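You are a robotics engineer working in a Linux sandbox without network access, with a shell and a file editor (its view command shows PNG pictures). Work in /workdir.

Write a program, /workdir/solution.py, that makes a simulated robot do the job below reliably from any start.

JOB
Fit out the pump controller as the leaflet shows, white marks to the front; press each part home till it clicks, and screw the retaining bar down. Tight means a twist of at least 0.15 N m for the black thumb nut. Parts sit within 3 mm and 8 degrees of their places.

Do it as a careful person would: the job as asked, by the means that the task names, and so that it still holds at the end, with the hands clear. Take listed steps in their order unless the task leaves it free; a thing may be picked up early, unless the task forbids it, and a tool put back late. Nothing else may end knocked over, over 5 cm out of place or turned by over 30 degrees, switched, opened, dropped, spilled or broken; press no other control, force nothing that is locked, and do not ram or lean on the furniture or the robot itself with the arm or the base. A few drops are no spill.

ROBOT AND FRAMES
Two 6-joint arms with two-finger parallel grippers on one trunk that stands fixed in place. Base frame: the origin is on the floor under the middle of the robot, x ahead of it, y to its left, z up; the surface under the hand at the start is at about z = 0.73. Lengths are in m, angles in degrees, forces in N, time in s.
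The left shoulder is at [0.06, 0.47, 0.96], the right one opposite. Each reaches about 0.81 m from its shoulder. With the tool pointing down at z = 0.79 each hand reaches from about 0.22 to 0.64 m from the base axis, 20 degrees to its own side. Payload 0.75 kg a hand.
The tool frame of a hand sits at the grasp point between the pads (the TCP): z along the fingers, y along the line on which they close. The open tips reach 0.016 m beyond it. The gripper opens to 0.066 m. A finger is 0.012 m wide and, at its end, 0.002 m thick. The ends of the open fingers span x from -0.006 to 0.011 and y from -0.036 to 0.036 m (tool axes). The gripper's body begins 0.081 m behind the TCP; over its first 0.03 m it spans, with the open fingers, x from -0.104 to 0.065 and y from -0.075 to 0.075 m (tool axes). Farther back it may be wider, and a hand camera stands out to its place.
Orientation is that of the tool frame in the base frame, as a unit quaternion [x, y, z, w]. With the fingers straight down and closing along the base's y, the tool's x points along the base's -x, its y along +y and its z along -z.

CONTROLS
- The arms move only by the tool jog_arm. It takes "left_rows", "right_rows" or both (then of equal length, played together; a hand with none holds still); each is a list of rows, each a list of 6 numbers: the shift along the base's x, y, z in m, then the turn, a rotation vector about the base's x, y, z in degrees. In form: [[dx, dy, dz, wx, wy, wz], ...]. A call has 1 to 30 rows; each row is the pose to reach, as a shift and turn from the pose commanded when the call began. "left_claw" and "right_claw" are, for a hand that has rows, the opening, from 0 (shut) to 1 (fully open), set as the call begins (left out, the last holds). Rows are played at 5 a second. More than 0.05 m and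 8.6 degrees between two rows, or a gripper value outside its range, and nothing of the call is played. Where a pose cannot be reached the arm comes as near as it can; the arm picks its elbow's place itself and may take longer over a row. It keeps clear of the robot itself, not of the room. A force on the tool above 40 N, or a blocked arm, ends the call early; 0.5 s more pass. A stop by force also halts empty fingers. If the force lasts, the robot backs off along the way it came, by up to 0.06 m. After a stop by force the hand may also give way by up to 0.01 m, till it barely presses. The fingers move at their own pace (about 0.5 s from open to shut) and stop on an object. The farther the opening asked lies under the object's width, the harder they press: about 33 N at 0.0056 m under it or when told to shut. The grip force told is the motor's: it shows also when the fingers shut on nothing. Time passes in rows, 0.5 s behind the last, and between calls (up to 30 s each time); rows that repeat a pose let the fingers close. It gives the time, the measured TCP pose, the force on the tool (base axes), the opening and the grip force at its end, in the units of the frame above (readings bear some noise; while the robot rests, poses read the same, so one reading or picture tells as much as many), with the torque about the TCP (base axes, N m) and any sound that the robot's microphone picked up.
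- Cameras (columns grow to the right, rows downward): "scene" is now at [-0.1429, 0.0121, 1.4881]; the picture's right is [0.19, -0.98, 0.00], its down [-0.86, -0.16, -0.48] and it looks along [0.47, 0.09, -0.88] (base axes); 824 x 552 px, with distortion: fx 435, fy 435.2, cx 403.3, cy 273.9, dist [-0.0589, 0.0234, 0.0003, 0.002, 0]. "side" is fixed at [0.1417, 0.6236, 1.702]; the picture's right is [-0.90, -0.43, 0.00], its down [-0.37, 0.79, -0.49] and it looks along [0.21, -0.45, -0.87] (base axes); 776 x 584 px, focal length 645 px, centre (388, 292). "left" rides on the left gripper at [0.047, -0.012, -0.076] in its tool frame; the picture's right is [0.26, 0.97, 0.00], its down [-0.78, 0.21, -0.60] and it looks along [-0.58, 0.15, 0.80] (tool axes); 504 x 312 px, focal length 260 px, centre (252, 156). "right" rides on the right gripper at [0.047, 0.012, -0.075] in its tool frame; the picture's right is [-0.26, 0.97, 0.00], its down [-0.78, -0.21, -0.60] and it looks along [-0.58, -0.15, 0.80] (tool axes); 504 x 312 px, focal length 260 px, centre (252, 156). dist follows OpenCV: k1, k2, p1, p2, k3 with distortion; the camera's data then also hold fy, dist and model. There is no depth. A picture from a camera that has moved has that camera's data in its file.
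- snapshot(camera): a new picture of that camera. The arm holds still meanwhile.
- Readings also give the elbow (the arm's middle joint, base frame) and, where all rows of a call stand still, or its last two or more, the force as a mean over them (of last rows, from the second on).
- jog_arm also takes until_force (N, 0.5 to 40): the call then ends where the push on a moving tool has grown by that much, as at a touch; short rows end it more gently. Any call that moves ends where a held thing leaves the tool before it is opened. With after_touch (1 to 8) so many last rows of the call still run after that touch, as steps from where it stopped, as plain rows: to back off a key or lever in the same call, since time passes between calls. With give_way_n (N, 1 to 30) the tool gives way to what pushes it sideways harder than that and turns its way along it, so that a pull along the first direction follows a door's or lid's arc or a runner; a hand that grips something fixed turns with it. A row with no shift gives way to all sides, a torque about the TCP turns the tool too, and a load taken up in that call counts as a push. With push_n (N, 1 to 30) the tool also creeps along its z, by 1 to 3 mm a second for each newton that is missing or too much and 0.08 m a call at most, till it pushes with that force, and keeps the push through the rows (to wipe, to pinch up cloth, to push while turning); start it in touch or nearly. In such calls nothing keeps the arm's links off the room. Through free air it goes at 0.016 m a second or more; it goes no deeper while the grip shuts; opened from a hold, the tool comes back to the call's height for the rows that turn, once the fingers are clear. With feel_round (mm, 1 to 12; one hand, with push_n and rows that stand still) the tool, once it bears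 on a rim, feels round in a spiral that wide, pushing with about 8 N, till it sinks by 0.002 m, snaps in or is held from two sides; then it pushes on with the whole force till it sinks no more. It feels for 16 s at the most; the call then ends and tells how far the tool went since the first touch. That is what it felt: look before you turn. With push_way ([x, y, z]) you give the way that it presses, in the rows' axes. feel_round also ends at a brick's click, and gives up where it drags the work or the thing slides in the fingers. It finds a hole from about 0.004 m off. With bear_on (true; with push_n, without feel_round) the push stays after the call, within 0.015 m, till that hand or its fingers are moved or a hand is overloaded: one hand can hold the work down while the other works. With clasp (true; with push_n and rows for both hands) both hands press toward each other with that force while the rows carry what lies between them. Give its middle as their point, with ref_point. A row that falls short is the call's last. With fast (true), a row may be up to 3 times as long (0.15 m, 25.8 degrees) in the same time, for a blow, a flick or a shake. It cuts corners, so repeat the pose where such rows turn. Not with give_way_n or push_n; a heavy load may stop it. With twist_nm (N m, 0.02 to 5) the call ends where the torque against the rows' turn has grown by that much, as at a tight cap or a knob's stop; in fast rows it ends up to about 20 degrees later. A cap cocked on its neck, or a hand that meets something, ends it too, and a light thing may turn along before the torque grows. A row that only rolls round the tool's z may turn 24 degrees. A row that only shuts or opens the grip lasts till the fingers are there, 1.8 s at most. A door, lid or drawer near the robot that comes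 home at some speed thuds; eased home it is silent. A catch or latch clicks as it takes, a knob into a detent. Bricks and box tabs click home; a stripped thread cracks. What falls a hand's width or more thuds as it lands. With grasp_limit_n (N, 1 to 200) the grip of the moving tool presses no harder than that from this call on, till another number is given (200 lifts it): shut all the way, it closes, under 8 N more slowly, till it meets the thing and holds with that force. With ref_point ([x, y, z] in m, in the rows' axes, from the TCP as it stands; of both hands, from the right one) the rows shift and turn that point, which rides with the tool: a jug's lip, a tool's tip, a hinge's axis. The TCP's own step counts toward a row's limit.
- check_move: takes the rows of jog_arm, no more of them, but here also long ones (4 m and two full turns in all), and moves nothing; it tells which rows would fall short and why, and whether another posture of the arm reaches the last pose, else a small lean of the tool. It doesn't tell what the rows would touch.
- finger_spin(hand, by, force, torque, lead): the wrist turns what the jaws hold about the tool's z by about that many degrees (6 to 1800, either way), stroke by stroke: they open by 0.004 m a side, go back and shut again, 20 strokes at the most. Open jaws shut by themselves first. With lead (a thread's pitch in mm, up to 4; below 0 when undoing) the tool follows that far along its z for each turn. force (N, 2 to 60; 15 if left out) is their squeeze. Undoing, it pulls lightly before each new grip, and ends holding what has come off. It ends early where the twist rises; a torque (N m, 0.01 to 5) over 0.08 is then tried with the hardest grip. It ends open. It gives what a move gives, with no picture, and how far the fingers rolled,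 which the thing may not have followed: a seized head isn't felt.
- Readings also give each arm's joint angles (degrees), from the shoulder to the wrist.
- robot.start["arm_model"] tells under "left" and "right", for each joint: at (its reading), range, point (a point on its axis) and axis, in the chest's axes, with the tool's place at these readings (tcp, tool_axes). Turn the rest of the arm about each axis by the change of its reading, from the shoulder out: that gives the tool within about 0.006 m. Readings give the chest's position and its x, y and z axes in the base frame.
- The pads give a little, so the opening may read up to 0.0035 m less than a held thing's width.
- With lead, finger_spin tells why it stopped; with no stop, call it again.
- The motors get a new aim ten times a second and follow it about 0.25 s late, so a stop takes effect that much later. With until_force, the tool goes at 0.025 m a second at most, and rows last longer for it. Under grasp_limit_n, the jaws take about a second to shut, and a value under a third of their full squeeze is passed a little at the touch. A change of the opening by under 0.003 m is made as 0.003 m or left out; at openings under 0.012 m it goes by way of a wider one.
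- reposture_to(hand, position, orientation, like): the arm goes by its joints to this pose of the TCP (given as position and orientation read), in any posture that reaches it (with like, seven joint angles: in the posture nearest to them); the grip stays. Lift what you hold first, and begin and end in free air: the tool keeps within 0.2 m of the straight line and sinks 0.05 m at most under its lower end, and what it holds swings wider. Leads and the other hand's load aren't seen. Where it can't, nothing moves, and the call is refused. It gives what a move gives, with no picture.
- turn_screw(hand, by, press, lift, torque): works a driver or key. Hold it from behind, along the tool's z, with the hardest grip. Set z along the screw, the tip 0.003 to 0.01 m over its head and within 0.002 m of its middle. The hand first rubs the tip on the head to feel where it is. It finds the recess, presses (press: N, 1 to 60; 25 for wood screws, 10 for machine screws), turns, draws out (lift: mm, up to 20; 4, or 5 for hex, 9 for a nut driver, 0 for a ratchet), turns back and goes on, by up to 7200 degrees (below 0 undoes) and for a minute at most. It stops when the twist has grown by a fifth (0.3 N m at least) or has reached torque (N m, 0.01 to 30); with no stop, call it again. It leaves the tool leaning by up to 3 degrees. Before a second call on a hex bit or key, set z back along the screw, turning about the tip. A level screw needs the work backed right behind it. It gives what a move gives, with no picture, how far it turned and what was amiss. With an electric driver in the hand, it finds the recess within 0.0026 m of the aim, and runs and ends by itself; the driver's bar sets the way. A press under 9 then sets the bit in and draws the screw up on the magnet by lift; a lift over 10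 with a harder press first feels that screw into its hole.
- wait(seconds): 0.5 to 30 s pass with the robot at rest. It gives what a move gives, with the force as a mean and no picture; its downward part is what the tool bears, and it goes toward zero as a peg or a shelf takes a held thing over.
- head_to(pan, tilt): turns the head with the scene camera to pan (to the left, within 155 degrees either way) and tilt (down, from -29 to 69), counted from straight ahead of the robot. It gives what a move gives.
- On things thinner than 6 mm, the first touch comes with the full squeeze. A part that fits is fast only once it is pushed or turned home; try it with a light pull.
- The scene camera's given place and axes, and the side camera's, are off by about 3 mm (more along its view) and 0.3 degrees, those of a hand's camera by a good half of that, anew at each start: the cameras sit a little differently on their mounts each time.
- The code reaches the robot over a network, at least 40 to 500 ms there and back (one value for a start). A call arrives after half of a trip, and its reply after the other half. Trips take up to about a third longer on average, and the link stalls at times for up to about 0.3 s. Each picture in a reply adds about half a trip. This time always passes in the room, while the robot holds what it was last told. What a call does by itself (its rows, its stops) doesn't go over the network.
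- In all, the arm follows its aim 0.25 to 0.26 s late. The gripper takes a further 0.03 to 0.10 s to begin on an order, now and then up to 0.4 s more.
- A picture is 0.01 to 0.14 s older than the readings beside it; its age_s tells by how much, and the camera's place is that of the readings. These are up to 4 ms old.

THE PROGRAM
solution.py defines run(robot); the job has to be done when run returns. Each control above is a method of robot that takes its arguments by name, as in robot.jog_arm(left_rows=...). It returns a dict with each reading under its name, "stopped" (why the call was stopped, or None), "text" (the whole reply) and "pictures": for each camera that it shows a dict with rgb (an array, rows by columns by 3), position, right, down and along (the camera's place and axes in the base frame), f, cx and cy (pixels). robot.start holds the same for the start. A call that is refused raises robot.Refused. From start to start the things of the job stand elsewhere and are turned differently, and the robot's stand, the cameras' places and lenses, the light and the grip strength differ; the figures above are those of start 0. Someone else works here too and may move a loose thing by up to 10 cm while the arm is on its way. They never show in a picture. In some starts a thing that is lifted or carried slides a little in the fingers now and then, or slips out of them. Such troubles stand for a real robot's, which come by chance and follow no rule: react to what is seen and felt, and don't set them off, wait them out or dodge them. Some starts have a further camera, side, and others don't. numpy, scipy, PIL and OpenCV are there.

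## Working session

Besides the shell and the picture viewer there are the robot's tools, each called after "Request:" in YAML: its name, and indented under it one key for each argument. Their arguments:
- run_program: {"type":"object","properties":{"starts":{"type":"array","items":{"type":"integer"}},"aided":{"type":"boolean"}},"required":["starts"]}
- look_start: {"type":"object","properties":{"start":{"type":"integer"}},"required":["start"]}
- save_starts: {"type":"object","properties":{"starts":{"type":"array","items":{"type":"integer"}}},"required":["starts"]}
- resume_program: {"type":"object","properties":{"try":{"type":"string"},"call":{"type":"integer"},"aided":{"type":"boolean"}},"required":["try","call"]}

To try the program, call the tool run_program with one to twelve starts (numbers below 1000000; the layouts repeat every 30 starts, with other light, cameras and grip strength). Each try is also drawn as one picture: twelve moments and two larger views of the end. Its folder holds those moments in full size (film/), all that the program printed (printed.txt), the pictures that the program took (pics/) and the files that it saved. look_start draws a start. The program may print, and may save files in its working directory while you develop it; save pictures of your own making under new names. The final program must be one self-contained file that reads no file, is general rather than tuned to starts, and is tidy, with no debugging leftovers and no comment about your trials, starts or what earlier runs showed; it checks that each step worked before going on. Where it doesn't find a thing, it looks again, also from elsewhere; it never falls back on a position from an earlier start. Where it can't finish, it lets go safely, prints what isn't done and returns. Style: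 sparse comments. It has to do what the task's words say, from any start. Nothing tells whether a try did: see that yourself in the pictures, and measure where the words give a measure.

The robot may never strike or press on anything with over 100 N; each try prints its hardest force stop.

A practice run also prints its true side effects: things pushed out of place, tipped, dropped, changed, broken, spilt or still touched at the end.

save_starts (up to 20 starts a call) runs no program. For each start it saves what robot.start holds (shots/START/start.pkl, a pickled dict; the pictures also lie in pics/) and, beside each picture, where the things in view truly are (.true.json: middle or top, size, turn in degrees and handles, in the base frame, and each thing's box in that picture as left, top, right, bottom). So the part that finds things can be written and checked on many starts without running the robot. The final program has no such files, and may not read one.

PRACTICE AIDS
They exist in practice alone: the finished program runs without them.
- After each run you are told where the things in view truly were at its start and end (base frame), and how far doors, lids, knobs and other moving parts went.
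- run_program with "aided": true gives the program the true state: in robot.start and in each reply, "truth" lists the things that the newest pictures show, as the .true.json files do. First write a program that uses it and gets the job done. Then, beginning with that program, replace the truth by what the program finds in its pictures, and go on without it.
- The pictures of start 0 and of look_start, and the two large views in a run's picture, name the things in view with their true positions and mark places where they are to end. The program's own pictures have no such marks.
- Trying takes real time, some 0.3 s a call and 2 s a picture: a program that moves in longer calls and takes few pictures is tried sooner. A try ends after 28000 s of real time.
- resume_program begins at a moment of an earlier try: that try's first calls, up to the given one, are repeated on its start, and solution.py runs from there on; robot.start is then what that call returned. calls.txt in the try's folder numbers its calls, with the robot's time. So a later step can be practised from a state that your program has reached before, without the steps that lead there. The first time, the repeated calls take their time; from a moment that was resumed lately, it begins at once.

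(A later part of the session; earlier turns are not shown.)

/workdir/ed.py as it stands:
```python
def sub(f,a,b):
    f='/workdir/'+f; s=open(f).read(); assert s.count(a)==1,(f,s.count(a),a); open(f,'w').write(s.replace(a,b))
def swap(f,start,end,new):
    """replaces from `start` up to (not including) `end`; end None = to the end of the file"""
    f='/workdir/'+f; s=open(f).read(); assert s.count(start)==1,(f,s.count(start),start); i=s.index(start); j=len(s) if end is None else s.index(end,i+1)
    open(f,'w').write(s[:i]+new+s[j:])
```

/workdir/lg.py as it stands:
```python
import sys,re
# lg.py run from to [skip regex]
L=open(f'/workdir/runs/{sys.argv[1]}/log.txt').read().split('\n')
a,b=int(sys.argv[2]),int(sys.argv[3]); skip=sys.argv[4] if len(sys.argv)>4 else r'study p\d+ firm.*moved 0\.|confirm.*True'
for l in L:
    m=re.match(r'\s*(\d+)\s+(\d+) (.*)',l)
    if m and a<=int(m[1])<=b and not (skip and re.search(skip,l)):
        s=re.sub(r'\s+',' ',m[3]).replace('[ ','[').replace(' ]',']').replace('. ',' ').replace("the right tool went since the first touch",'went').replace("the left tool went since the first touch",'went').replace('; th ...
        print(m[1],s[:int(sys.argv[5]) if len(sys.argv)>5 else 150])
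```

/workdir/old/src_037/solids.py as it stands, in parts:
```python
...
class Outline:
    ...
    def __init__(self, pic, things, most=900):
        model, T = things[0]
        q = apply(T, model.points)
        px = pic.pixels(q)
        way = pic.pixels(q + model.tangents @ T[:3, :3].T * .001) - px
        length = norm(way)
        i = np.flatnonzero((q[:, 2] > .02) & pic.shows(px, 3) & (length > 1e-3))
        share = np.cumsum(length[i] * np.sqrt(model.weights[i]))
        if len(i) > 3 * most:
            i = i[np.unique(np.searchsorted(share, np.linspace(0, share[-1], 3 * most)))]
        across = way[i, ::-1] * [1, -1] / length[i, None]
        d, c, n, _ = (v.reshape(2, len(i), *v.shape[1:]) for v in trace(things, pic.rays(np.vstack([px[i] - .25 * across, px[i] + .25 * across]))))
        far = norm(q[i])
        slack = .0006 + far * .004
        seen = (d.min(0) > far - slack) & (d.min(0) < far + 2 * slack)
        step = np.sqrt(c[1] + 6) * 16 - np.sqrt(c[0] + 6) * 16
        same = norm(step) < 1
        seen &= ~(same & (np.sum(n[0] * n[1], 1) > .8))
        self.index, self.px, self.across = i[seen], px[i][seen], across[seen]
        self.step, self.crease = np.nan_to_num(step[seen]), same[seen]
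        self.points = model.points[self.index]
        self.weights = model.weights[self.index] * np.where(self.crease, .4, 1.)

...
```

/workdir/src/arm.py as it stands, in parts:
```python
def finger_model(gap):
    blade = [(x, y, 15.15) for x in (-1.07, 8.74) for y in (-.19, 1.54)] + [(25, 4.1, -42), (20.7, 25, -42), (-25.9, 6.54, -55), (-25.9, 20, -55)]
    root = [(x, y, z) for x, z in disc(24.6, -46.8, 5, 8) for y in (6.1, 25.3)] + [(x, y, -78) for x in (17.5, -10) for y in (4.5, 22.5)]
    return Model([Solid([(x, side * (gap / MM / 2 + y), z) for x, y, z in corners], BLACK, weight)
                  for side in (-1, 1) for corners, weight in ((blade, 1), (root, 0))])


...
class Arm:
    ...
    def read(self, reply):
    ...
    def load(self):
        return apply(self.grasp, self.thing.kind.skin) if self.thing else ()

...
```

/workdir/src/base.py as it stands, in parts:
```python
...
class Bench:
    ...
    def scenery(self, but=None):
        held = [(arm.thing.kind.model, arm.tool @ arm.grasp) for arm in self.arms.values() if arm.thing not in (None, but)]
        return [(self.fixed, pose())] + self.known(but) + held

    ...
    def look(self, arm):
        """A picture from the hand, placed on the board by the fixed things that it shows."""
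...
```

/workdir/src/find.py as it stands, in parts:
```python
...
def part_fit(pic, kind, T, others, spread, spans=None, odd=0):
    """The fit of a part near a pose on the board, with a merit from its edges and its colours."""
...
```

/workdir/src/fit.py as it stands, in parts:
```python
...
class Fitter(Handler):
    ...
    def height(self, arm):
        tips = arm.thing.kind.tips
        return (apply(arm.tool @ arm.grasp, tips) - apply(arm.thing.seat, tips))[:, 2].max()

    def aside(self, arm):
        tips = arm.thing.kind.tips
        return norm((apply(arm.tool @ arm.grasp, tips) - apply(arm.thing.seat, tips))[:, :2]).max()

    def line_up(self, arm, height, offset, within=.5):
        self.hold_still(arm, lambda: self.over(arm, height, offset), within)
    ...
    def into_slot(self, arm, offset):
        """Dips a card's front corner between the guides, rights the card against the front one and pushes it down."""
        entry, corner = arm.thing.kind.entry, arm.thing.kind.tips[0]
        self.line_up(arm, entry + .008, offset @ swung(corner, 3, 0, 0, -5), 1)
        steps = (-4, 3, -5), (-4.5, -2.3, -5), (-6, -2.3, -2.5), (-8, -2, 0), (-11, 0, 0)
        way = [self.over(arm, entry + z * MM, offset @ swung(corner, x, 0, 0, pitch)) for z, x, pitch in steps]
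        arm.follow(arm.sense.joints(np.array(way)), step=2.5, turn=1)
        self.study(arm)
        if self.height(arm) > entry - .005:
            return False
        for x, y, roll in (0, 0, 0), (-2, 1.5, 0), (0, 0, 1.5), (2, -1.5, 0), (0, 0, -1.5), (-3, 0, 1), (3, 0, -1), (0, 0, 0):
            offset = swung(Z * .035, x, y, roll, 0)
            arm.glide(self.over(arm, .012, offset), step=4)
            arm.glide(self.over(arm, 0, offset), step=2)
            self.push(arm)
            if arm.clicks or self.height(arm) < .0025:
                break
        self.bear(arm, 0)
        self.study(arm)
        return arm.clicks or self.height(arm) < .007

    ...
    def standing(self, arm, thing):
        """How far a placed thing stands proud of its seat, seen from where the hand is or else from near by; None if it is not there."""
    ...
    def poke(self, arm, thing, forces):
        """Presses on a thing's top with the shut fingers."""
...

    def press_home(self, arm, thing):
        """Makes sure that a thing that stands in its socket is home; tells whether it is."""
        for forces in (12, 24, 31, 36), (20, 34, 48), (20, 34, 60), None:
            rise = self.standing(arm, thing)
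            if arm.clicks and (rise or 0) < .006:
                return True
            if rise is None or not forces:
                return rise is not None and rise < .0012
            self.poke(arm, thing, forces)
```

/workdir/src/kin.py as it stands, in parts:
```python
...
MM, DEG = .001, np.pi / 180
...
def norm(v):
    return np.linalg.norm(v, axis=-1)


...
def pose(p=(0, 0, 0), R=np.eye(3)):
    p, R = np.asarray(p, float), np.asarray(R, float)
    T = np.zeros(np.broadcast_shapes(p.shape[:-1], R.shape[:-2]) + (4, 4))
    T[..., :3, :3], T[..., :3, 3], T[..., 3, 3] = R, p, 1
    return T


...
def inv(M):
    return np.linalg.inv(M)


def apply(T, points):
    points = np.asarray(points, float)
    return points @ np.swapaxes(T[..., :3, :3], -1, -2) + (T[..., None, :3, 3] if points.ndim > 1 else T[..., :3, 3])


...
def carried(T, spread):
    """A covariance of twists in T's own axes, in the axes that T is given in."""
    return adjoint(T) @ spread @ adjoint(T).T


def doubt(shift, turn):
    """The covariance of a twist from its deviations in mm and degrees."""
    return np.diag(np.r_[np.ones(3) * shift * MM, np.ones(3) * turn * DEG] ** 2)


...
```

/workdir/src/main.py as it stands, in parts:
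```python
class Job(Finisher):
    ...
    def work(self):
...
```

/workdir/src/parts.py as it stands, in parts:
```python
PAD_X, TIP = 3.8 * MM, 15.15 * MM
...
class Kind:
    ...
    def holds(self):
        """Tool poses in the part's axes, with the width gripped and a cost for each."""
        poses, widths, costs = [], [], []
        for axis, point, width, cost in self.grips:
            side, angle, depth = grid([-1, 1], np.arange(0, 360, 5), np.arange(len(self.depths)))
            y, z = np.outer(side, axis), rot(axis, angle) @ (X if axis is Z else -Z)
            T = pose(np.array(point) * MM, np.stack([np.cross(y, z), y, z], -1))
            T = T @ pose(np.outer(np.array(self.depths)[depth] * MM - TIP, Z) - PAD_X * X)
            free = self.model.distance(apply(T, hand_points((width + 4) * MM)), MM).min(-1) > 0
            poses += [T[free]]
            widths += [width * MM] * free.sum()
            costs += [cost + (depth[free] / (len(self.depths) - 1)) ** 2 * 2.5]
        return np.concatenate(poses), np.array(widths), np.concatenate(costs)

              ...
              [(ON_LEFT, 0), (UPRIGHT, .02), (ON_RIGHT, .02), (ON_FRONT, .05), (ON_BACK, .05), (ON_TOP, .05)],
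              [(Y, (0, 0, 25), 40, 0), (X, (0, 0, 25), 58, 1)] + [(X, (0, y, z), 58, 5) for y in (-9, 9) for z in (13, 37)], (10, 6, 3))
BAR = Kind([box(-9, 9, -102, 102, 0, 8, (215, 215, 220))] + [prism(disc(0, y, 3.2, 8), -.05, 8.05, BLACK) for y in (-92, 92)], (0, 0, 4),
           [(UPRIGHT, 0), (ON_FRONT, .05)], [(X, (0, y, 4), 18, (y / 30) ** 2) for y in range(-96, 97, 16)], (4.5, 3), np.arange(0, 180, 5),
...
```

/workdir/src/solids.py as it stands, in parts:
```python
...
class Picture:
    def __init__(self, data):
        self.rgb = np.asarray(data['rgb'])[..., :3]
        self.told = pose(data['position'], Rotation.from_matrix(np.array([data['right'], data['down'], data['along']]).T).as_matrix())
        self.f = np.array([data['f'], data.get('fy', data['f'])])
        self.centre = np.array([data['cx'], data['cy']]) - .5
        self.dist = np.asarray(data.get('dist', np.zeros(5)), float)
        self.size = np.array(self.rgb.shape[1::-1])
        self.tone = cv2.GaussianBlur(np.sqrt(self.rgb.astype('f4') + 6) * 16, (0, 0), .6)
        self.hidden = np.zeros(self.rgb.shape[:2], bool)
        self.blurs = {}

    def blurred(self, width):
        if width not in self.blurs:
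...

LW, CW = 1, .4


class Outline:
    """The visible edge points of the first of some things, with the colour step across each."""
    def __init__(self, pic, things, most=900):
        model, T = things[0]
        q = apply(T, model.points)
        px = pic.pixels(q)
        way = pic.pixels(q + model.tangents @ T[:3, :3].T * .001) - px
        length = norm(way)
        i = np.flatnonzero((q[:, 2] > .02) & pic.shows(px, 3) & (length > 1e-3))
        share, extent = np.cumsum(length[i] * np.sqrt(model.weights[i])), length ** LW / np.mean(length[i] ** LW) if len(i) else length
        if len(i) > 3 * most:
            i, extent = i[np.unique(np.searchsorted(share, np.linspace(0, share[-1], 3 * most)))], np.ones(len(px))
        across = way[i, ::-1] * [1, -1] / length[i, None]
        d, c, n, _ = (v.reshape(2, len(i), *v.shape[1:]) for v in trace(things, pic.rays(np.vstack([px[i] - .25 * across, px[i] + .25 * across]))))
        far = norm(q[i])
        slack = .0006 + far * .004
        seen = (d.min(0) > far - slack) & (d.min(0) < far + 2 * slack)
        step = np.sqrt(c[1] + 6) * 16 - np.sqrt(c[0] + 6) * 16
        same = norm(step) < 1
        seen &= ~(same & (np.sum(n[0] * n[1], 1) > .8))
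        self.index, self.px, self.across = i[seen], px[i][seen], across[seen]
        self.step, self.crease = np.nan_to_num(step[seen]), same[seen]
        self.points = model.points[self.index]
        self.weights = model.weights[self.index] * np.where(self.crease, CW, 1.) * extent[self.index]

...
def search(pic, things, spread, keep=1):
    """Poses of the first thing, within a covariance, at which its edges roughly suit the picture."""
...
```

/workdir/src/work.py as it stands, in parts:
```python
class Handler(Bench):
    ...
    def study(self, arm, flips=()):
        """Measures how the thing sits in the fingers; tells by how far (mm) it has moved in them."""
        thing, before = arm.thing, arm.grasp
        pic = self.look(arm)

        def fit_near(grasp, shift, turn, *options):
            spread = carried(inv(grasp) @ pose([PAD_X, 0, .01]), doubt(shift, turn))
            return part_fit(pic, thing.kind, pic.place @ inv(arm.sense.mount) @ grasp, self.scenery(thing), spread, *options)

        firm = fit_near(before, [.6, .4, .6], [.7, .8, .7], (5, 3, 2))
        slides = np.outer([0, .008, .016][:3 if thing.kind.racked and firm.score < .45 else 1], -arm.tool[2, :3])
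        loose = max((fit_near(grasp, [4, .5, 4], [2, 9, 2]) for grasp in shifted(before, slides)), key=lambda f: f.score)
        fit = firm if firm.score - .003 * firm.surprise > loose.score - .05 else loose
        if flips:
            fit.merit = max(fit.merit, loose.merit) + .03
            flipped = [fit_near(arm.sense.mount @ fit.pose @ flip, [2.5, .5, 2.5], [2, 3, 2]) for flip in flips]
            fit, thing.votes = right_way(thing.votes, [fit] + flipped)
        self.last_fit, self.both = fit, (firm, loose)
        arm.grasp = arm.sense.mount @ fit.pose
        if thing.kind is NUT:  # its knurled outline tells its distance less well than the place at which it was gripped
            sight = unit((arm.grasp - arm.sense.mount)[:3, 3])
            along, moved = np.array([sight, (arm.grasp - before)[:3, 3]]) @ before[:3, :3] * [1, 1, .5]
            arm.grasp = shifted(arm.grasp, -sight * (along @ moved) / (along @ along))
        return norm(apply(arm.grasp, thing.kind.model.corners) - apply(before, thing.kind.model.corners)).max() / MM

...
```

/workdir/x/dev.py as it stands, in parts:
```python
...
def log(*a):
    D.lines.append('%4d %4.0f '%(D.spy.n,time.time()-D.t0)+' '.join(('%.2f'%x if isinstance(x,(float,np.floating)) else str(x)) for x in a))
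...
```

```bash
cd /workdir && python lg.py 037_start33 342 560 'confirm.*True' 170
```

```text
342 plan yellow card 0 5.70 L w14 c0.5 25>25(seat)
349  study p96 firm 0.72 1.47 0.73 moved 0.76 gap 13.0 
349 picked True 13.00 32.90
349 plan yellow card 0 3.96 L w14 c0.0 -1>25(seat)
351  study p97 LOOSE 0.60 0.04 0.70 moved 9.71 [6.4 -1.2 3.8 -1.1 -4.1 0.5] gap 13.0 [5.5 -2.2 74.9 -1.3 -4.1 0.3]
351 plan yellow card 1200 9.49 L w14 c0.0 -1>21(25,265 up) L w14 c0.5 25>25(seat)
353  study p98 firm 0.68 4.68 0.71 moved 1.41 gap 13.0 
355  study p99 firm 0.68 0.48 0.69 moved 0.55 gap 13.0 
358  study p100 firm 0.67 0.25 0.68 moved 0.57 gap 13.0 
361  study p101 firm 0.68 0.12 0.69 moved 0.41 gap 13.0 
363 plan yellow card 1200 13.47 L w14 c0.0 -1>21(25,265 up) L w14 c0.5 25>25(seat)
365  study p102 firm 0.73 0.45 0.73 moved 0.49 gap 13.0 
367  study p103 firm 0.70 0.19 0.71 moved 0.47 gap 13.0 
370  study p104 firm 0.70 0.13 0.70 moved 0.42 gap 13.0 
373  study p105 firm 0.70 0.08 0.71 moved 0.35 gap 13.0 
376  study p106 firm 0.71 0.06 0.72 moved 0.32 gap 13.0 
380 plan yellow card 1200 16.91 L w14 c0.0 -1>20(25,265 up) L w14 c0.5 35>35(seat)
382  study p107 firm 0.73 0.50 0.74 moved 0.55 gap 13.0 
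384  study p108 firm 0.69 0.44 0.69 moved 0.44 gap 13.0 
387  study p109 firm 0.68 0.07 0.67 moved 0.18 gap 13.0 
390  study p110 firm 0.67 0.03 0.67 moved 0.22 gap 13.0 
393  study p111 firm 0.66 0.03 0.68 moved 0.21 gap 13.0 
397 plan yellow card 0 6.63 L w14 c0.0 -1>21(seat)
399  study p112 firm 0.64 1.72 0.67 moved 1.09 gap 13.0 [-1.1 0.3 64.1 -0.1 1.1 0.5]
399 ## point over yellow card
401  study p113 firm 0.64 0.28 0.68 moved 0.54 gap 13.0 [-0.6 -0.3 62.2 -0.2 -4.2 0.1]
404  study p114 firm 0.66 0.20 0.69 moved 0.49 gap 13.0 [-0.5 -0.6 62.3 0 -4.4 -0.1]
407  study p115 firm 0.64 0.26 0.69 moved 0.60 gap 13.0 [2.3 0.2 61.9 -0 -4.5 0.2]
410  study p116 LOOSE 0.62 0.22 0.70 moved 8.39 [-6.6 -0.3 -1.8 -0 3.6 -0.5] gap 13.0 [-5.1 1 62.8 0.3 -1.3 -0.8]
412  lined [3.4 0.9 65.4 -0.1 -5.1 0.1]
414  study p117 firm 0.57 5.51 0.57 moved 1.61 gap 13.0 [7.1 -1.8 55.7 -1 -0.7 -0.1]
414  IN False [7.1 -1.8 55.7 -1 -0.7 -0.1]
416  study p118 firm 0.55 0.38 0.59 moved 0.42 gap 13.0 [6.7 -1.6 67.4 -1 -0.3 -0.2]
416 plan yellow card 0 5.84 L w14 c0.0 -1>27(seat)
418  study p119 firm 0.58 0.03 0.61 moved 0.17 gap 13.0 [-1.2 0.8 71.7 -0.2 0.1 -0.4]
418 ## point over yellow card
420  study p120 firm 0.59 0.03 0.59 moved 0.21 gap 13.0 [1.1 0.6 65.5 -0.1 -4.5 -0.1]
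423  study p121 firm 0.58 0.02 0.61 moved 0.16 gap 13.0 [1.6 0.4 65.6 -0.2 -4.7 -0.1]
426  study p122 firm 0.58 0.03 0.61 moved 0.20 gap 13.0 [1.9 0.7 66 -0.1 -4.8 0.1]
429  study p123 firm 0.59 0.03 0.63 moved 0.21 gap 13.0 [1.3 0.2 65 -0.2 -4.8 -0.3]
431  lined [3.9 0 67.3 -0 -5 -0.2]
433  study p124 firm 0.52 4.73 0.52 moved 1.50 gap 13.0 [4.6 -1.6 55.6 -1 -0.7 0.2]
433  IN False [4.6 -1.6 55.6 -1 -0.7 0.2]
435  study p125 firm 0.48 3.56 0.50 moved 1.47 gap 13.0 [2.8 -0.3 66.5 -1.4 -0.4 1.2]
435 plan yellow card 1200 7.91 L w14 c0.0 -1>28(seat)
437  study p126 firm 0.50 1.01 0.50 moved 0.84 gap 13.0 [-1 2 70.4 0.1 0.5 0.5]
437 ## point over yellow card
439  study p127 firm 0.48 0.28 0.51 moved 0.39 gap 13.0 [2.6 0 67.1 -0.2 -5 0.1]
442  study p128 firm 0.49 0.05 0.50 moved 0.15 gap 13.0 [3.1 -0.2 67.1 -0.1 -5.1 -0.1]
442  lined [3.1 -0.2 67.1 -0.1 -5.1 -0.1]
444  study p129 LOOSE 0.39 5.31 0.50 moved 5.62 [5.2 0.2 -0.5 0.1 -2.6 0.4] gap 13.0 [15.5 -0.2 60.9 -1 -3.8 0.8]
444  IN False [15.5 -0.2 60.9 -1 -3.8 0.8]
446  study p130 firm 0.51 0.16 0.52 moved 0.41 gap 13.0 [13.6 -0.3 71.5 -1 -3.5 0.4]
446 plan yellow card 1500 18.99 L w14 c0.0 -1>26(25,265 up) L w14 c0.5 35>35(seat)
448  study p131 LOOSE 0.58 0.18 0.63 moved 49.55 [-46.7 -3.2 -2.5 -1.5 24.4 -3.4] gap 13.0 
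448 plan yellow card 1200 13.74 L w14 c0.0 -1>51(25,265 up) L w14 c0.5 35>35(seat)
450  study p132 LOOSE 0.56 2.74 0.61 moved 4.09 [-1 1.3 -1.4 0.7 0.8 0.2] gap 13.0 
450 plan yellow card 1200 12.46 L w14 c0.0 -1>52(seat)
452  study p133 firm 0.51 2.12 0.54 moved 1.50 gap 13.0 [-0.7 -0.9 70.5 -0.2 -0.1 0.6]
452 ## point over yellow card
454  study p134 firm 0.52 0.67 0.57 moved 1.13 gap 13.0 [0.9 4.1 63.6 0 -5.2 0.1]
457  study p135 firm 0.51 0.30 0.50 moved 0.69 gap 13.0 [2.2 1.5 67.1 -0.3 -4.9 0.]
457  lined [2.2 1.5 67.1 -0.3 -4.9 0.]
459  study p136 LOOSE 0.52 0.67 0.58 moved 2.05 [2 1.3 0.2 0.6 -1.1 -1.2] gap 13.0 [1.9 3.5 44.6 0.2 -0.8 -1.1]
462  bear 18 [0.4 5.4 -1.1 -0.3 0.4 0.4] [0 -1.8 18.4] 
463  bear 18 [-0.3 5.4 -1.3 -0.2 0.5 0.1] [1.8 0.2 17.2] 
464  bear 26 [0.5 5.8 -1.2 -0.3 -0 -0.1] [2.2 -0.2 27.3] 
465  bear 34 [0.4 6.3 -1.3 -0.2 0.2 -0.2] [2 -0.6 33.1] 
465  pushed 0 [0.4 6.3 -1.3 -0.2 0.2 -0.2]
466  bear 0 [2.7 6.6 -0.6 1.5 -1 -0.9] [-1.3 -2.2 -0.3] 
467  frame 0.61 2034 0.65 [-1.2 0 -0.2] 0.48
467  study p137 LOOSE 0.55 1.37 0.64 moved 3.66 [0.6 -1.4 1.5 -0.8 -0.5 -0.1] gap 13.0 [3.1 5.7 1.1 0.5 -1.9 -1.]
467  IN True [3.1 5.7 1.1 0.5 -1.9 -1.]
470 ## point released
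471  frame 0.61 2205 0.52 [-1.2 0.2 -0.3] 0.34
471  rise p138 yellow card None 0.28 [-0 -0 10.4 -0.3 0.4 0.1]
475  rise p139 yellow card None 0.24 [-0.1 0 6.1 -0.3 -0.8 0.1]
477  rise p140 yellow card 0 0.57 [-0 0.1 -0.1 -2.1 -0.2 0.1]
488 stopped stopped in row 4 (left hand): the force on the tool passed its limit at 40 N (the readings are from after the stop)
491 POKED 0
492  frame 0.58 2325 2.24 [-0.7 -0.5 -0.2] 0.25
492  rise p142 yellow card None 0.26 [0 -0.1 -1.3 -0.2 -0.1 0.6]
494  rise p143 yellow card None 0.22 [-0.1 0 -0.5 -1 -0.5 -0.1]
496  rise p144 yellow card 9.84 0.41 [-0 0.1 9.8 -2.2 -0.5 0.1]
504 stopped stopped in row 11 (left hand): the force on the tool passed its limit at 41 N (the readings are from after the stop)
507 POKED 0
508  frame 0.57 2223 0.99 [-0.7 -0.7 -0.2] 0.25
508  rise p146 yellow card None 0.25 [0 -0.1 0.1 -0 -0.1 0.7]
510  rise p147 yellow card 0 0.51 [0 0.1 -1 -2.1 -0.3 -0.2]
520 stopped stopped in row 9 (left hand): the force on the tool passed its limit at 42 N (the readings are from after the stop)
523 POKED 0
524  frame 0.60 2274 1.18 [-0.6 -0.6 -0.2] 0.24
524  rise p149 yellow card None 0.33 [-0 -0 -0 -0.3 -0.4 0.1]
526  rise p150 yellow card 0 0.51 [-0 0.1 -1.4 -1.4 -0.6 -0.3]
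526 ## point done yellow card
528  confirm p151 blue card False 0.44 0.45 0.66 [26.2 312.3 58.1] up [-0 0.04 1.]
533 plan blue card 1200 15.29 L w14 c0.5 5>5(25,400 up) L w14 c0.5 35>35(seat)
542  study p156 firm 0.62 1.53 0.62 moved 0.79 gap 13.0 
542 picked True 13.00 32.60
542 plan blue card 1200 13.41 L w14 c0.0 -1>5(25,400 up) L w14 c0.5 35>35(seat)
545  study p157 firm 0.64 0.54 0.64 moved 0.84 gap 13.0 
547  study p158 firm 0.62 0.06 0.62 moved 0.33 gap 13.0 
549 plan blue card 1200 15.23 L w14 c0.0 -1>5(25,400 up) L w14 c0.5 35>35(seat)
551  study p159 firm 0.66 0.28 0.66 moved 0.60 gap 13.0 
553  study p160 firm 0.61 0.04 0.61 moved 0.27 gap 13.0 
556  study p161 firm 0.61 0.01 0.61 moved 0.10 gap 13.0 
559  study p162 firm 0.61 0.00 0.61 moved 0.09 gap 13.0 
```

```bash
cd /workdir && grep -n "over blue card\|done blue card" runs/037_start22/log.txt; python - <<'E'
import pickle,re
R=pickle.load(open('runs/037_start22/dev.pkl','rb'))
for i,c in enumerate(R['calls']):
    t=c[2].get('text','')
    for l in t.split('\n'):
        if l.startswith('heard'): print(i+1,c[0],l)
E
```

```text
229: 350 1156 ## point over blue card
300: 466 1493 ## point over blue card
315: 482 1545 ## point done blue card
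84 jog_arm heard: snap
131 jog_arm heard: snap
193 jog_arm heard: snap
242 jog_arm heard: snap
268 jog_arm heard: snap
301 jog_arm heard: snap
331 jog_arm heard: snap
476 jog_arm heard: snap
505 jog_arm heard: snap
533 jog_arm heard: snap
```

```bash
cd /workdir && python lg.py 037_start22 333 482 'confirm.*True' 170
```

```text
333  frame 0.66 1752 0.39 [1.2 -0.3 -0.] 0.41
333  study p94 firm 0.73 0.05 0.72 moved 0.21 gap 12.9 [-0 0.1 -1.2 0.1 0.3 0.3]
333  IN 1 [-0 0.1 -1.2 0.1 0.3 0.3]
336 ## point released
337  rise p95 yellow card 0 0.70 [-0 0 -0.6 -0.1 0 0.3]
337 ## point done yellow card
340 plan blue card 0 1.18 L w14 c0.0 2>0(seat)
347  study p98 firm 0.48 0.66 0.49 moved 0.52 gap 12.9 
347 picked True 12.90 33.00
347 plan blue card 0 0.94 L w14 c0.0 -1>0(seat)
350  study p99 firm 0.58 2.37 0.60 moved 1.98 gap 12.9 [2 -1.4 69.8 -0.2 -1.1 0.2]
350 ## point over blue card
352  study p100 firm 0.50 0.35 0.50 moved 0.81 gap 12.9 [2.7 -2.1 64.8 -0 -5.4 -0.]
354  study p101 firm 0.50 0.22 0.49 moved 0.57 gap 12.9 [1.5 -0.8 66.3 0.2 -5.2 0.]
357  study p102 firm 0.53 0.08 0.52 moved 0.38 gap 12.9 [0.6 1.9 63.7 0.2 -4.7 0.2]
360  study p103 firm 0.52 0.02 0.51 moved 0.14 gap 12.9 [2.9 -2.7 66.8 -0.3 -5.1 -0.]
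361  lined [2.2 0.1 66.4 -0.1 -5 -0.1]
363  study p104 firm 0.58 0.14 0.58 moved 0.42 gap 12.9 [1.8 -0.4 44.5 -0.2 -0.4 0.4]
366  bear 18 [1.9 0.3 5.4 -0 -0.2 0.2] [-5.8 5.1 16.2] 
367  bear 26 [1.2 1.5 5.3 0.3 0.2 0.] [-1.7 1.7 22.3] 
368 stopped stopped in row 4 (left hand): the force on the tool passed its limit at 40 N (the readings are from after the stop)
368  bear 34 [0.9 1 5.2 0 0.3 -0.] [1.6 -2.3 3.8] ['stopped in row 4 (left hand): the force on the tool passed its limit at 40 N (the readings are from after the stop)']
368  pushed 0 [0.9 1 5.2 0 0.3 -0.]
371  bear 18 [1.3 0.8 5.4 0.3 0.2 0.1] [-4.9 2.7 15.8] 
372  bear 18 [1.2 0.9 5.5 0.1 0.1 0.2] [7.3 -5 18.] 
373  bear 26 [1.7 0.6 5.3 -0 0.1 0.] [0.3 0.7 27.5] 
374  bear 34 [1.8 0.3 5.2 -0.1 0 0.1] [1.8 -3 35.8] 
374  pushed 0 [1.8 0.3 5.2 -0.1 0 0.1]
377  bear 18 [1.8 0.7 5.3 0.3 0 0.2] [3.2 -3.9 14.8] 
378  bear 18 [1.8 0 5.3 -0.2 0.1 0.] [0.6 -1.1 18.] 
379  bear 26 [2.1 -0.2 5.2 -0.3 -0.1 0.2] [4 -1.8 25.1] 
380  bear 34 [2.2 0 5.2 -0.1 -0.3 0.3] [-6.2 5.3 26.1] 
380  pushed 0 [2.2 0 5.2 -0.1 -0.3 0.3]
383  bear 18 [1.8 0.5 5.4 0.1 -0.1 0.2] [-1.9 1.3 13.4] 
384  bear 18 [1.5 0.6 5.2 -0 0.2 0.1] [-1.2 0.7 16.] 
385  bear 26 [1.6 0.7 5.2 0 0.1 0.1] [-0.3 0 25.6] 
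386  bear 34 [1.7 0.6 5.1 -0 0.1 0.1] [5.8 -3.5 36.2] 
386  pushed 0 [1.7 0.6 5.1 -0 0.1 0.1]
389  bear 18 [1.6 0.9 5.3 0.5 0.2 0.3] [-2.7 3.4 13.3] 
390  bear 18 [1.7 1.1 5.2 0.2 0.1 0.2] [5.4 -5 22.] 
391  bear 26 [1.9 0.6 5.2 0.1 0.1 0.2] [1.4 -1.5 27.3] 
392  bear 34 [2.1 0.3 5.1 -0.1 -0 0.4] [2.7 -2 33.5] 
392  pushed 0 [2.1 0.3 5.1 -0.1 -0 0.4]
395  bear 18 [1.7 0.7 5.1 -0.1 0.1 0.] [0.5 0.3 15.1] 
396  bear 18 [1.7 0.7 5.1 -0.1 0.1 0.] [3.3 -2.5 17.7] 
397  bear 26 [1.7 0.7 5 -0.1 0.2 0.1] [2.4 -1.8 25.5] 
398  bear 34 [1.9 0.9 5 0.1 -0 0.2] [-5.9 5.5 28.9] 
398  pushed 0 [1.9 0.9 5 0.1 -0 0.2]
401  bear 18 [1.9 0.1 4.7 -0.2 0 0.3] [-3.4 3.7 15.7] 
402  bear 18 [1.8 1.2 4.6 0.1 0.1 0.1] [-2.1 1.8 17.] 
403  bear 26 [1.8 1.2 4.5 0 0.2 0.1] [3.6 -3.6 28.1] 
404  bear 34 [1.9 1 4.5 -0.1 0.1 0.1] [3.1 -2 33.8] 
404  pushed 0 [1.9 1 4.5 -0.1 0.1 0.1]
407  bear 18 [2.3 0.2 4.7 -0.2 -0.2 0.3] [-2.6 3.8 15.5] 
408  bear 18 [1.9 0.7 4.7 0.1 -0 0.1] [-1.4 1.9 17.1] 
409  bear 26 [2 1 4.6 0.1 -0 -0.1] [-1.5 0.2 25.1] 
410  bear 34 [1.6 0.8 4.5 -0 0.2 -0.] [1.3 -1.2 32.9] 
410  pushed 0 [1.6 0.8 4.5 -0 0.2 -0.]
411  bear 0 [1.2 0.8 4.6 -0.2 0.2 -0.] [2.2 -1.4 6.3] 
412  frame 0.54 1977 0.14 [1.1 -0.4 0.1] 0.70
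412  study p105 firm 0.55 2.14 0.56 moved 1.22 gap 12.9 [1 -0.3 5.4 -0.5 -0.2 -0.1]
412  IN True [1 -0.3 5.4 -0.5 -0.2 -0.1]
415 ## point released
416  frame 0.56 1998 0.30 [0.9 -0.7 0.1] 0.34
416  rise p106 blue card 6.57 0.65 [0.1 0 6.6 0.1 0.5 0.]
430 POKED 0
431  frame 0.58 2178 0.06 [0.7 -0.6 0.1] 0.36
431  rise p108 blue card 5.74 0.65 [0.1 0.1 5.7 -0.5 0.7 0.2]
440 stopped stopped in row 3 (left hand): the force on the tool passed its limit at 43 N (the readings are from after the stop)
443 POKED 0
444  frame 0.60 2214 0.06 [0.6 -0.6 0.1] 0.36
444  rise p110 blue card 4.97 0.65 [0 0.1 5 -0.2 0.5 0.3]
453 stopped stopped in row 5 (left hand): the force on the tool passed its limit at 43 N (the readings are from after the stop)
456 POKED 0
457  frame 0.58 2127 0.01 [0.5 -0.5 0.1] 0.35
457  rise p112 blue card 4.89 0.64 [0 0 4.9 0.3 0.4 0.2]
457 plan blue card 0 0.88 L w14 c0.0 0>0(seat)
464  study p114 firm 0.67 3.24 0.67 moved 1.83 gap 12.9 [-0.1 1.2 78.9 0.3 0.4 -0.1]
464 picked True 12.90 33.20
464 plan blue card 0 2.02 L w14 c0.0 -1>1(seat)
466  study p115 firm 0.68 0.32 0.68 moved 0.65 gap 12.9 [-0.1 -1.7 72.2 -0.2 -0.4 0.]
466 ## point over blue card
468  study p116 firm 0.62 0.13 0.63 moved 0.29 gap 12.9 [2 -1.2 65.3 -0.1 -4.8 -0.2]
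470  study p117 firm 0.64 0.16 0.64 moved 0.42 gap 12.9 [2.6 0.5 65.6 0.2 -5 0.1]
470  lined [2.6 0.5 65.6 0.2 -5 0.1]
472  study p118 firm 0.72 0.20 0.72 moved 0.55 gap 12.9 [0 0.5 40.5 0.2 0.3 0.2]
475  bear 18 [1.3 -0.1 5.2 -0.2 -0.2 0.] [1.3 -0.7 17.9] 
476  bear 26 [0.3 0.8 -0.9 0.2 0.3 0.] [-2.3 1.5 16.5] ['heard: snap']
476  pushed 1 [0.3 0.8 -0.9 0.2 0.3 0.]
477  bear 0 [-0 0.9 -0.8 0.3 0.4 0.] [4.9 -3.5 2.9] 
478  frame 0.64 1911 0.29 [0.7 -0.5 0.1] 0.51
478  study p119 firm 0.70 0.11 0.70 moved 0.37 gap 12.9 [-0 0.7 -1.1 0.1 0.2 0.]
478  IN 1 [-0 0.7 -1.1 0.1 0.2 0.]
481 ## point released
482  frame 0.61 1962 0.24 [0.9 -0.6 0.1] 0.31
482  rise p120 blue card 0 0.68 [0 0 -0.1 -0.1 -0 0.1]
482 ## point done blue card
```

```bash
cd /workdir && ls runs | tr '\n' ' '; echo; python - <<'E'
import re,glob
for run in sorted(glob.glob('runs/03[2-7]_start*')):
    try: L=open(run+'/log.txt').read().split('\n')
    except: continue
    click=False; out=[]
    for l in L:
        if re.search(r' IN 1 |POKED [1-9]| IN 2 ',l): click=True
        if ' IN True' in l: click=False
        m=re.search(r'## point done (\w+ \w+)',l)
        if m:
            if not click and not re.search('bar|thumb',m[1]): out.append(m[1]+'@'+l.split()[0])
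            click=False
    if out: print(run,out)
E
```

```text
003_start0 004_start9 005_start0 006_start0 006_start9 007_start0 008_start0 009_start0 010_start12 010_start13 010_start18 010_start23 010_start25 010_start3 010_start4 010_start8 011_start14 011_start9 012_start9 013_start12 013_start13 013_start18 013_start3 013_start4 014_start0 014_start14 014_start4 015_start4 016_start4 017_start4 018_start4 019_start4 020_start0 020_start14 020_start4 021_start0 021_start14 021_start4 022_start4 023_start4 024_start4 025_start4 026_start4 027_start4 028_start4 029_start4 030_start4 031_start0 031_start1 031_start10 031_start14 031_start3 031_start9 032_start0 032_start1 032_start10 032_start12 032_start14 032_start3 032_start4 032_start9 033_start0 033_start1 033_start10 033_start14 034_start1 034_start10 034_start11 034_start12 034_start14 034_start2 034_start3 034_start5 034_start6 034_start7 034_start8 034_start9 035_start14 036_start13 036_start15 036_start16 036_start17 036_start18 036_start19 036_start20 036_start21 037_start22 037_start23 037_start24 037_start25 037_start26 037_start31 037_start33 037_start36 037_start37 037_start39 037_start44 037_start51 
runs/034_start14 ['red card@506', 'yellow card@579']
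runs/034_start9 ['supply module@240']
runs/037_start33 ['yellow card@526', 'orange card@732']
```

```bash
cd /workdir && python lg.py 034_start14 470 580 'confirm.*True|study|frame' 130 | grep -v "bear 18\|bear 26" | head -70; echo; python lg.py 034_start9 190 241 'confirm.*True|frame' 130; cat runs/034_start9/printed.txt | tail -20
```

```text
471  look p140 False 0.24 2250 0.25
481 POKED 0
482  look p141 False 0.23 2271 0.66
482  rise p141 red card 0.35 0.50 [-0.3 0.1 0.3 0.2 -0.7 0.1]
485  look p142 False 0.24 2175 0.16
490 stopped stopped in row 3 (left hand): the force on the tool passed its limit at 44 N (the readings are from after the stop)
493 POKED 0
494  look p143 False 0.24 2310 0.56
494  rise p143 red card 0.63 0.51 [-0.2 -0 0.6 0.2 -0.7 0.]
497  look p144 False 0.23 2223 0.47
502 stopped stopped in row 3 (left hand): the force on the tool passed its limit at 45 N (the readings are from after the stop)
505 POKED 0
506  look p145 False 0.24 2307 0.63
506  rise p145 red card 0.62 0.48 [-0.3 0.1 0.6 0.1 -0.6 0.1]
506 ## point done red card
508  look p146 False 0.33 1059 5.48
508  confirm p146 yellow card False 0.64 0.28 0.73 [33.8 397.5 58.6] up [-0.01 0.03 1.]
513  look p149 True 0.43 834 23.76
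513 plan yellow card 0 0.77 L w14 c0.0 2>0(seat)
520 picked True 13.00 32.90
520 plan yellow card 0 0.41 L w14 c0.0 -1>1(seat)
522  look p152 False 0.25 2040 2.02
522 ## point over yellow card
524  look p153 False 0.23 2004 1.07
526  look p154 False 0.25 2034 1.06
528  look p155 False 0.24 2031 0.96
528  lined [3.5 0.5 65.9 -0.1 -5.2 0.1]
530  look p156 False 0.23 1884 2.08
536  bear 34 [-0.9 0.3 -1.2 -0.1 0 -0.2] [0 0.4 30.3] 
536  pushed 0 [-0.9 0.3 -1.2 -0.1 0 -0.2]
537  bear 0 [-1.1 -0.1 -1.2 -0.1 0 -0.2] [-1.6 0.1 2.8] 
538  look p157 False 0.28 1776 2.54
538  IN True [-0.5 0.3 -1.2 0.2 -0.4 -0.2]
541 ## point released
542  look p158 False 0.27 1956 2.02
542  rise p158 yellow card 0 0.70 [-0.3 -0.2 -0.6 0.1 -0.5 -0.]
545  look p159 False 0.22 2043 0.90
554 POKED 0
555  look p160 False 0.28 2013 1.03
555  rise p160 yellow card 0.13 0.72 [-0.2 -0 0.1 0.2 -0.6 0.2]
558  look p161 False 0.24 2022 0.64
563 stopped stopped in row 4 (left hand): the force on the tool passed its limit at 42 N (the readings are from after the stop)
566 POKED 0
567  look p162 False 0.28 2013 0.79
567  rise p162 yellow card 0.52 0.67 [-0.2 -0.1 0.5 0.4 -0.6 0.1]
570  look p163 False 0.23 2040 0.44
575 stopped stopped in row 3 (left hand): the force on the tool passed its limit at 44 N (the readings are from after the stop)
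578 POKED 0
579  look p164 False 0.28 1986 1.12
579  rise p164 yellow card 0.43 0.68 [-0.3 -0 0.4 0.2 -0.7 0.1]
579 ## point done yellow card

190 ## point released
191  rise p53 front relay 0.84 0.66 [0.5 0.1 0.8 -0.4 0.6 0.2]
191 ## point done front relay
191 plan supply module 1200 10.98 R w58 c1.0 24>55(-14,-396 up) R w58 c1.0 0>0(seat)
193  look p54 False 0.31 126 0.62
198  look p55 False 0.01 54 0.00
198  study p55 firm 0.70 0.50 0.70 moved 0.43 gap 57.3 
198 picked True 57.30 32.80
198 plan supply module 1200 8.61 R w58 c0.0 -1>55(-14,-396 up) R w58 c1.0 0>0(seat)
200  look p56 False 0.41 429 1.12
200  study p56 firm 0.68 0.07 0.68 moved 0.20 gap 57.3 
206 plan supply module 0 1.89 R w58 c1.0 1>0(seat)
214  study p59 firm 0.58 0.94 0.58 moved 0.64 gap 57.3 
214 picked True 57.30 33.00
214 plan supply module 0 0.45 R w58 c0.0 -1>0(seat)
216  study p60 firm 0.64 0.42 0.64 moved 0.44 gap 57.3 [-2.4 1.9 25.6 0.4 -0 0.3]
216 ## point over supply module
218  study p61 firm 0.67 0.06 0.67 moved 0.16 gap 57.3 [1.3 -0.1 11 0.2 -0.1 -0.1]
221  study p62 firm 0.67 0.01 0.67 moved 0.07 gap 57.3 [-0.1 -0.1 10 -0 -0 -0.1]
224  study p63 firm 0.68 0.01 0.68 moved 0.06 gap 57.3 [2.5 1.1 12.9 0.3 -0.3 -0.]
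227  study p64 firm 0.67 0.03 0.67 moved 0.11 gap 57.3 [-0.7 -1.4 9.9 0.1 0.4 -0.1]
229  lined [0.6 1.2 12.9 0.1 -0.1 -0.1]
231  bear 8 [-0.9 0.6 1.1 -0 0 0.] [-5.6 -4.5 8.] 
232  bear 18 [-0.9 0.6 0.9 -0 0 0.] [7.5 7.6 19.] 
233  bear 26 [-0.4 0.9 0.5 0.1 -0.1 0.3] [0 -0.6 23.8] 
234  bear 34 [-0 1.1 0.2 -0 -0.3 0.6] [-5.9 -6.4 33.5] 
234  pushed 0 [-0 1.1 0.2 -0 -0.3 0.6]
235  bear 0 [-0.7 1 0.9 0.1 0.4 0.9] [-0.9 -1.3 0.8] 
236  study p65 firm 0.62 0.83 0.62 moved 0.63 gap 57.3 [-0.6 0.8 0.4 0.2 0.5 0.8]
236  IN True [-0.6 0.8 0.4 0.2 0.5 0.8]
239 ## point released
240  rise p66 supply module 0 0.64 [-0.1 0.1 -0.2 -0 0.1 0.6]
240 ## point done supply module
881 calls 4312 s
not done ['blue card']
```

```bash
cd /workdir && python - <<'E'
import pickle,re
for run in '034_start14','034_start9':
    R=pickle.load(open(f'runs/{run}/dev.pkl','rb'))
    print(run,[(i+1,c[0],l) for i,c in enumerate(R['calls']) for l in c[2].get('text','').split('\n') if l.startswith('heard')])
E
ls runs/034_start14 runs/034_start14/film | head -40; python lg.py 034_start14 440 472 'confirm.*True|frame' 130 | tail -22
```

```text
runs/034_start14:
calls.txt
film.png
log.txt
printed.txt
solution.py
447 ## point over red card
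449  look p134 False 0.27 2034 0.48
449  study p134 firm 0.58 0.05 0.59 moved 0.17 gap 13.0 [0.7 1.5 65.3 0.1 -4.7 -0.2]
452  look p135 False 0.28 2007 0.36
452  study p135 firm 0.59 0.08 0.59 moved 0.37 gap 13.0 [3.9 1.3 64.2 -0.1 -5 0.1]
455  look p136 False 0.28 2004 0.68
455  study p136 firm 0.60 0.04 0.60 moved 0.28 gap 13.0 [3.5 2.2 66.8 -0 -5.3 0.1]
455  lined [3.5 2.2 66.8 -0 -5.3 0.1]
457  look p137 False 0.24 1953 0.07
457  study p137 firm 0.67 0.12 0.67 moved 0.40 gap 13.0 [0.1 1 41.7 0.2 -0.1 0.]
460  bear 18 [-1 1 -1.1 0 -0.1 -0.1] [0.3 -0.7 22.6] 
461  bear 26 [-0.9 1.1 -1 -0 -0.1 -0.1] [-2.5 0.8 23.6] 
462  bear 34 [-0.8 1.2 -0.9 -0 -0.1 -0.1] [-1.1 0.1 32.7] 
462  pushed 0 [-0.8 1.2 -0.9 -0 -0.1 -0.1]
463  bear 0 [-1.4 0.9 -0.9 0 0.2 -0.2] [-1.9 0.9 -0.1] 
464  look p138 False 0.24 1956 0.12
464  study p138 firm 0.61 0.27 0.62 moved 0.62 gap 13.0 [-0.7 0.5 -1 -0.1 -0.2 0.]
464  IN True [-0.7 0.5 -1 -0.1 -0.2 0.]
467 ## point released
468  look p139 False 0.23 2148 0.66
468  rise p139 red card 0.47 0.60 [-0.2 -0 0.5 0.1 -0.8 0.1]
471  look p140 False 0.24 2250 0.25Traceback (most recent call last):
  File "<stdin>", line 3, in <module>
FileNotFoundError: [Errno 2] No such file or directory: 'runs/034_start14/dev.pkl'
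ls: cannot access 'runs/034_start14/film': No such file or directory
```

```bash
cd /workdir && sed -n 455,462p runs/034_start14/calls.txt | cut -c1-200; grep -c snap runs/034_start14/calls.txt; grep -n "heard" runs/034_start14/calls.txt | head; cat runs/034_start14/printed.txt | head -30; grep -n "clicks" runs/034_start14/solution.py | head; df -h /workdir | tail -1; du -sh runs
```

```text
455 1109.7 s snapshot
456 1115.0 s jog_arm
457 1115.1 s snapshot
458 1119.3 s jog_arm
459 1121.4 s jog_arm
460 1123.1 s jog_arm
461 1124.3 s jog_arm
462 1125.8 s jog_arm
341
1026 calls 4666 s
not done ['blue card']
618:        self.clicks = 0
631:        self.clicks += any(line.startswith('heard') and ('snap' in line or 'click' in line) for line in reply.get('text', '').splitlines())
1596:            if self.height(arm) > entry - .0033 and not arm.clicks:
1604:        return arm.clicks or (self.height(arm) < entry - .0015 and self.aside(arm) < .0025)
1621:            if arm.clicks or self.height(arm) < .0025:
1625:        return arm.clicks or self.height(arm) < .007
1628:        """Pushes the held thing down, harder and harder, until it clicks."""
1633:            if arm.clicks or force > (34 if before < .008 else 26) or self.bear(arm, force):
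1674:            if arm.bear(shifted(over, Z * (arm.tool - over)[2, 3]), force, tip) or arm.clicks:
1684:            if arm.clicks and (rise or 0) < .006:
/dev/vda        252G  3.8G   78G   5% /
2.1G	runs
```

```bash
cd /workdir && cat > t.py <<'E'
from ed import *
sub('src/solids.py','''LW, CW = 1, .4


''','')
sub('src/solids.py','''        share, extent = np.cumsum(length[i] * np.sqrt(model.weights[i])), length ** LW / np.mean(length[i] ** LW) if len(i) else length
''','''        share, extent = np.cumsum(length[i] * np.sqrt(model.weights[i])), length ** pic.near_bias
        extent *= len(i) / (extent[i].sum() + 1e-9)
''')
sub('src/solids.py','np.where(self.crease, CW, 1.)','np.where(self.crease, .4, 1.)')
sub('src/solids.py','''        self.blurs = {}
''','''        self.blurs = {}
        self.near_bias = 0  # above zero, near edges count more than far ones
''')
sub('src/work.py','''        pic = self.look(arm)

        def fit_near(grasp, shift, turn, *options):
            spread = carried(inv(grasp) @ pose([PAD_X, 0, .01]), doubt(shift, turn))
            return part_fit(pic, thing.kind, pic.place @ inv(arm.sense.mount) @ grasp, self.scenery(thing), spread, *options)
''','''        pic = self.look(arm)
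        pic.hidden[:], pic.near_bias = False, .5
        tool = pic.place @ inv(arm.sense.mount)
        others = self.scenery(thing) + [(finger_model(arm.gap + MM), tool)]

        def fit_near(grasp, shift, turn, *options):
            spread = carried(inv(grasp) @ pose([PAD_X, 0, .01]), doubt(shift, turn))
            return part_fit(pic, thing.kind, tool @ grasp, others, spread, *options)
''')
sub('src/parts.py','''            costs += [cost + (depth[free] / (len(self.depths) - 1)) ** 2 * 2.5]
''','''            from_behind = self.racked * (T[free, 0, 0] > 0)  # the hand's camera then hardly sees how a card is tilted
            costs += [cost + (depth[free] / (len(self.depths) - 1)) ** 2 * 2.5 + 1.5 * from_behind]
''')
sub('src/parts.py','''[(X, (0, y, z), 58, 5) for y in (-9, 9) for z in (13, 37)], (10, 6, 3))''','''[(X, (0, y, z), 58, 5) for y in (-9, 9) for z in (13, 37)]
              + [(Z, (x, y, 27.4), 55, 7) for x in (-12, 0, 15) for y in (-18.5, 18.5)], (10, 6, 3))''')
E
python t.py; cat t5.py | head -40; cat devlib.py | head -30
```

```text
from pv import *
import copy
def restore(s):
    b=Job.__new__(Job); b.base=s['base']; b.things=kit(); b.arms={}
    b.frame=s['frame']; b.frame_doubt=s['frame_doubt']; 
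    for t,v in zip(b.things,s['things']): vars(t).update(v)
    b.rebuild()
    for h,v in s['arms'].items():
        a=Arm.__new__(Arm); a.clicks=0; vars(a).update(v); a.sense=Sense.__new__(Sense); vars(a.sense).update(v['sense']); a.thing=None if v['thing'] is None else b.things[v['thing']]; b.arms[h]=a
    b.busy=b.arms.get(s['busy']); return b
def show(P,th):
    count,total,path,grips,it=P.report; H=len(P.holds); prev=th.pose; d=[]
    for (seat,T),g in zip(path,grips):
        h=P.holds[g%H]; tl=lambda A:-1 if A is None else np.arccos(-(A@h)[2,2])/DEG
        d.append('%s w%.0f c%.1f %.0f>%.0f(%s)'%('LR'[g//H],P.widths[g%H]/MM,P.costs[g%H],tl(prev),tl(T),'seat' if seat else '%d,%d %s'%(T[0,3]/MM,T[1,3]/MM,'up' if T[2,2]>.9 else 'ly'))); prev=T
    print(th.name,count,'%.1f'%total,' '.join(d))
if __name__=='__main__':
    R=load(sys.argv[1])
    for e in R['extra'][:1]:
        print(e[0]); b=restore(e[1]); th=b.things[e[2]]; print(th.pose,th.centre)
        P=Planner(b,th)
        first=P.rate(th.pose[None],True,50); print(np.isfinite(first).sum((0,2)))
        try: P.next_step()
        except Trouble as x: print(x)
        show(P,th)
import pickle,sys,time,os
MODS=open('/workdir/src/ORDER').read().split()
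for f in MODS: exec(compile(open(f'/workdir/src/{f}.py').read(),f'/workdir/src/{f}.py','exec'))
def overlay(pic,things_list,sc=2,flip=True,tag='',crop=None):
    im=cv2.resize(np.ascontiguousarray(pic.rgb[...,::-1]),None,fx=sc,fy=sc,interpolation=cv2.INTER_CUBIC)
    for k,things in enumerate(things_list):
        o=Outline(pic,things,most=4000)
        for p,c in zip(o.px,o.crease):
            u=np.rint((p+.5)*sc-.5).astype(int); im[u[1]:u[1]+1+(sc>2.5),u[0]:u[0]+1+(sc>2.5)]=[(255,0,255),(0,0,255),(255,255,0)][k%3] if not c else (0,255,255)
    if crop is not None:
        c,w=crop; im=cv2.getRectSubPix(im,(w,w),tuple(float(v) for v in np.rint((np.array(c)+.5)*sc)-.5))
    if flip: im=im[::-1,::-1].copy()
    cv2.putText(im,tag,(4,14),0,0.45,(0,255,255),1)
    return im
def sheet(ims,cols,out='/workdir/v/a.png'):
    h=max(i.shape[0] for i in ims); w=max(i.shape[1] for i in ims)
    ims=[cv2.copyMakeBorder(i,0,h-i.shape[0],0,w-i.shape[1],0) for i in ims]
    while len(ims)%cols: ims.append(np.zeros_like(ims[0]))
    cv2.imwrite(out,np.vstack([np.hstack(ims[k:k+cols]) for k in range(0,len(ims),cols)]))
np.set_printoptions(suppress=True,linewidth=200,precision=3)
```

```bash
cd /workdir && export OMP_NUM_THREADS=1 && time python t5.py 037_start36; python lg.py 037_start36 0 2000 'confirm.*True|study|frame|bear' 130 | tail -12
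```

```text
plan
[[ 0.725  0.003 -0.689  0.15 ]
 [ 0.689 -0.015  0.725 -0.428]
 [-0.009 -1.    -0.013  0.02 ]
 [ 0.     0.     0.     1.   ]] [ 0.134 -0.411  0.019]
[ 0 44]
supply module 1500 28.7 R w55 c7.6 30>30(-141,-372 ly) R w58 c1.0 40>50(-153,-353 up) R w40 c0.0 35>35(seat)
234  pushed 1 [0.2 0.1 0.8 0 0.3 -0.3]
236  IN 1 [0.9 -0.2 -1.7 -0.8 -1.5 0.2]
239 ## point released
240  rise p68 front relay 1.85 0.75 [0.2 -0.1 1.9 1.1 1.7 -0.2]
240 ## point done front relay
241 BACK OFF no way was found to bring the supply module to its place
247 BACK OFF no way was found to bring the supply module to its place
252 BACK OFF no way was found to bring the supply module to its place
257 BACK OFF no way was found to bring the supply module to its place
261 FAILED no way was found to bring the supply module to its place
262 BACK OFF None
262 ## point end
real	0m10.532s
user	0m10.061s
sys	0m0.364s
```

```bash
cd /workdir && cat > t.py <<'E'
from ed import *
sub('src/fit.py','''    def aside(self, arm):
        tips = arm.thing.kind.tips
        return norm((apply(arm.tool @ arm.grasp, tips) - apply(arm.thing.seat, tips))[:, :2]).max()
''','''    def aside(self, arm):
        """How far the held thing's tip is off its seat, along the seat's x and y."""
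        tip = arm.thing.kind.tips.mean(0)
        return (apply(inv(arm.thing.seat) @ arm.tool @ arm.grasp, tip) - tip)[:2]
''')
sub('src/fit.py','self.aside(arm) < .0025)','norm(self.aside(arm)) < .0025)')
sub('src/fit.py','''        if self.height(arm) > entry - .005:
            return False
''','''        if self.height(arm) > entry - .005 or abs(self.aside(arm)[1]) > .004:
            return False
''')
sub('src/fit.py','''        return arm.clicks or self.height(arm) < .007
''','''        return arm.clicks or (.0015 < self.height(arm) < .007 and abs(self.aside(arm)[1]) < .003)
''')
swap('src/fit.py','    def press_home(',None,'''    def press_home(self, arm, thing):
        """Presses a thing that stands in its socket until it has clicked; tells whether it is home."""
        for forces in (12, 24, 31, 36), (20, 34, 48), (20, 34, 60), None:
            rise = self.standing(arm, thing)
            if arm.clicks and (rise or 0) < .006:
                return True
            if rise is None or not forces:
                break
            self.poke(arm, thing, forces)
        thing.rough = True
        return False
''')
E
python t.py; grep -n "aside" src/*.py x/*.py
```

```text
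src/fit.py:51:    def aside(self, arm):
src/fit.py:80:        return arm.clicks or (self.height(arm) < entry - .0015 and norm(self.aside(arm)) < .0025)
src/fit.py:90:        if self.height(arm) > entry - .005 or abs(self.aside(arm)[1]) > .004:
src/fit.py:101:        return arm.clicks or (.0015 < self.height(arm) < .007 and abs(self.aside(arm)[1]) < .003)
```

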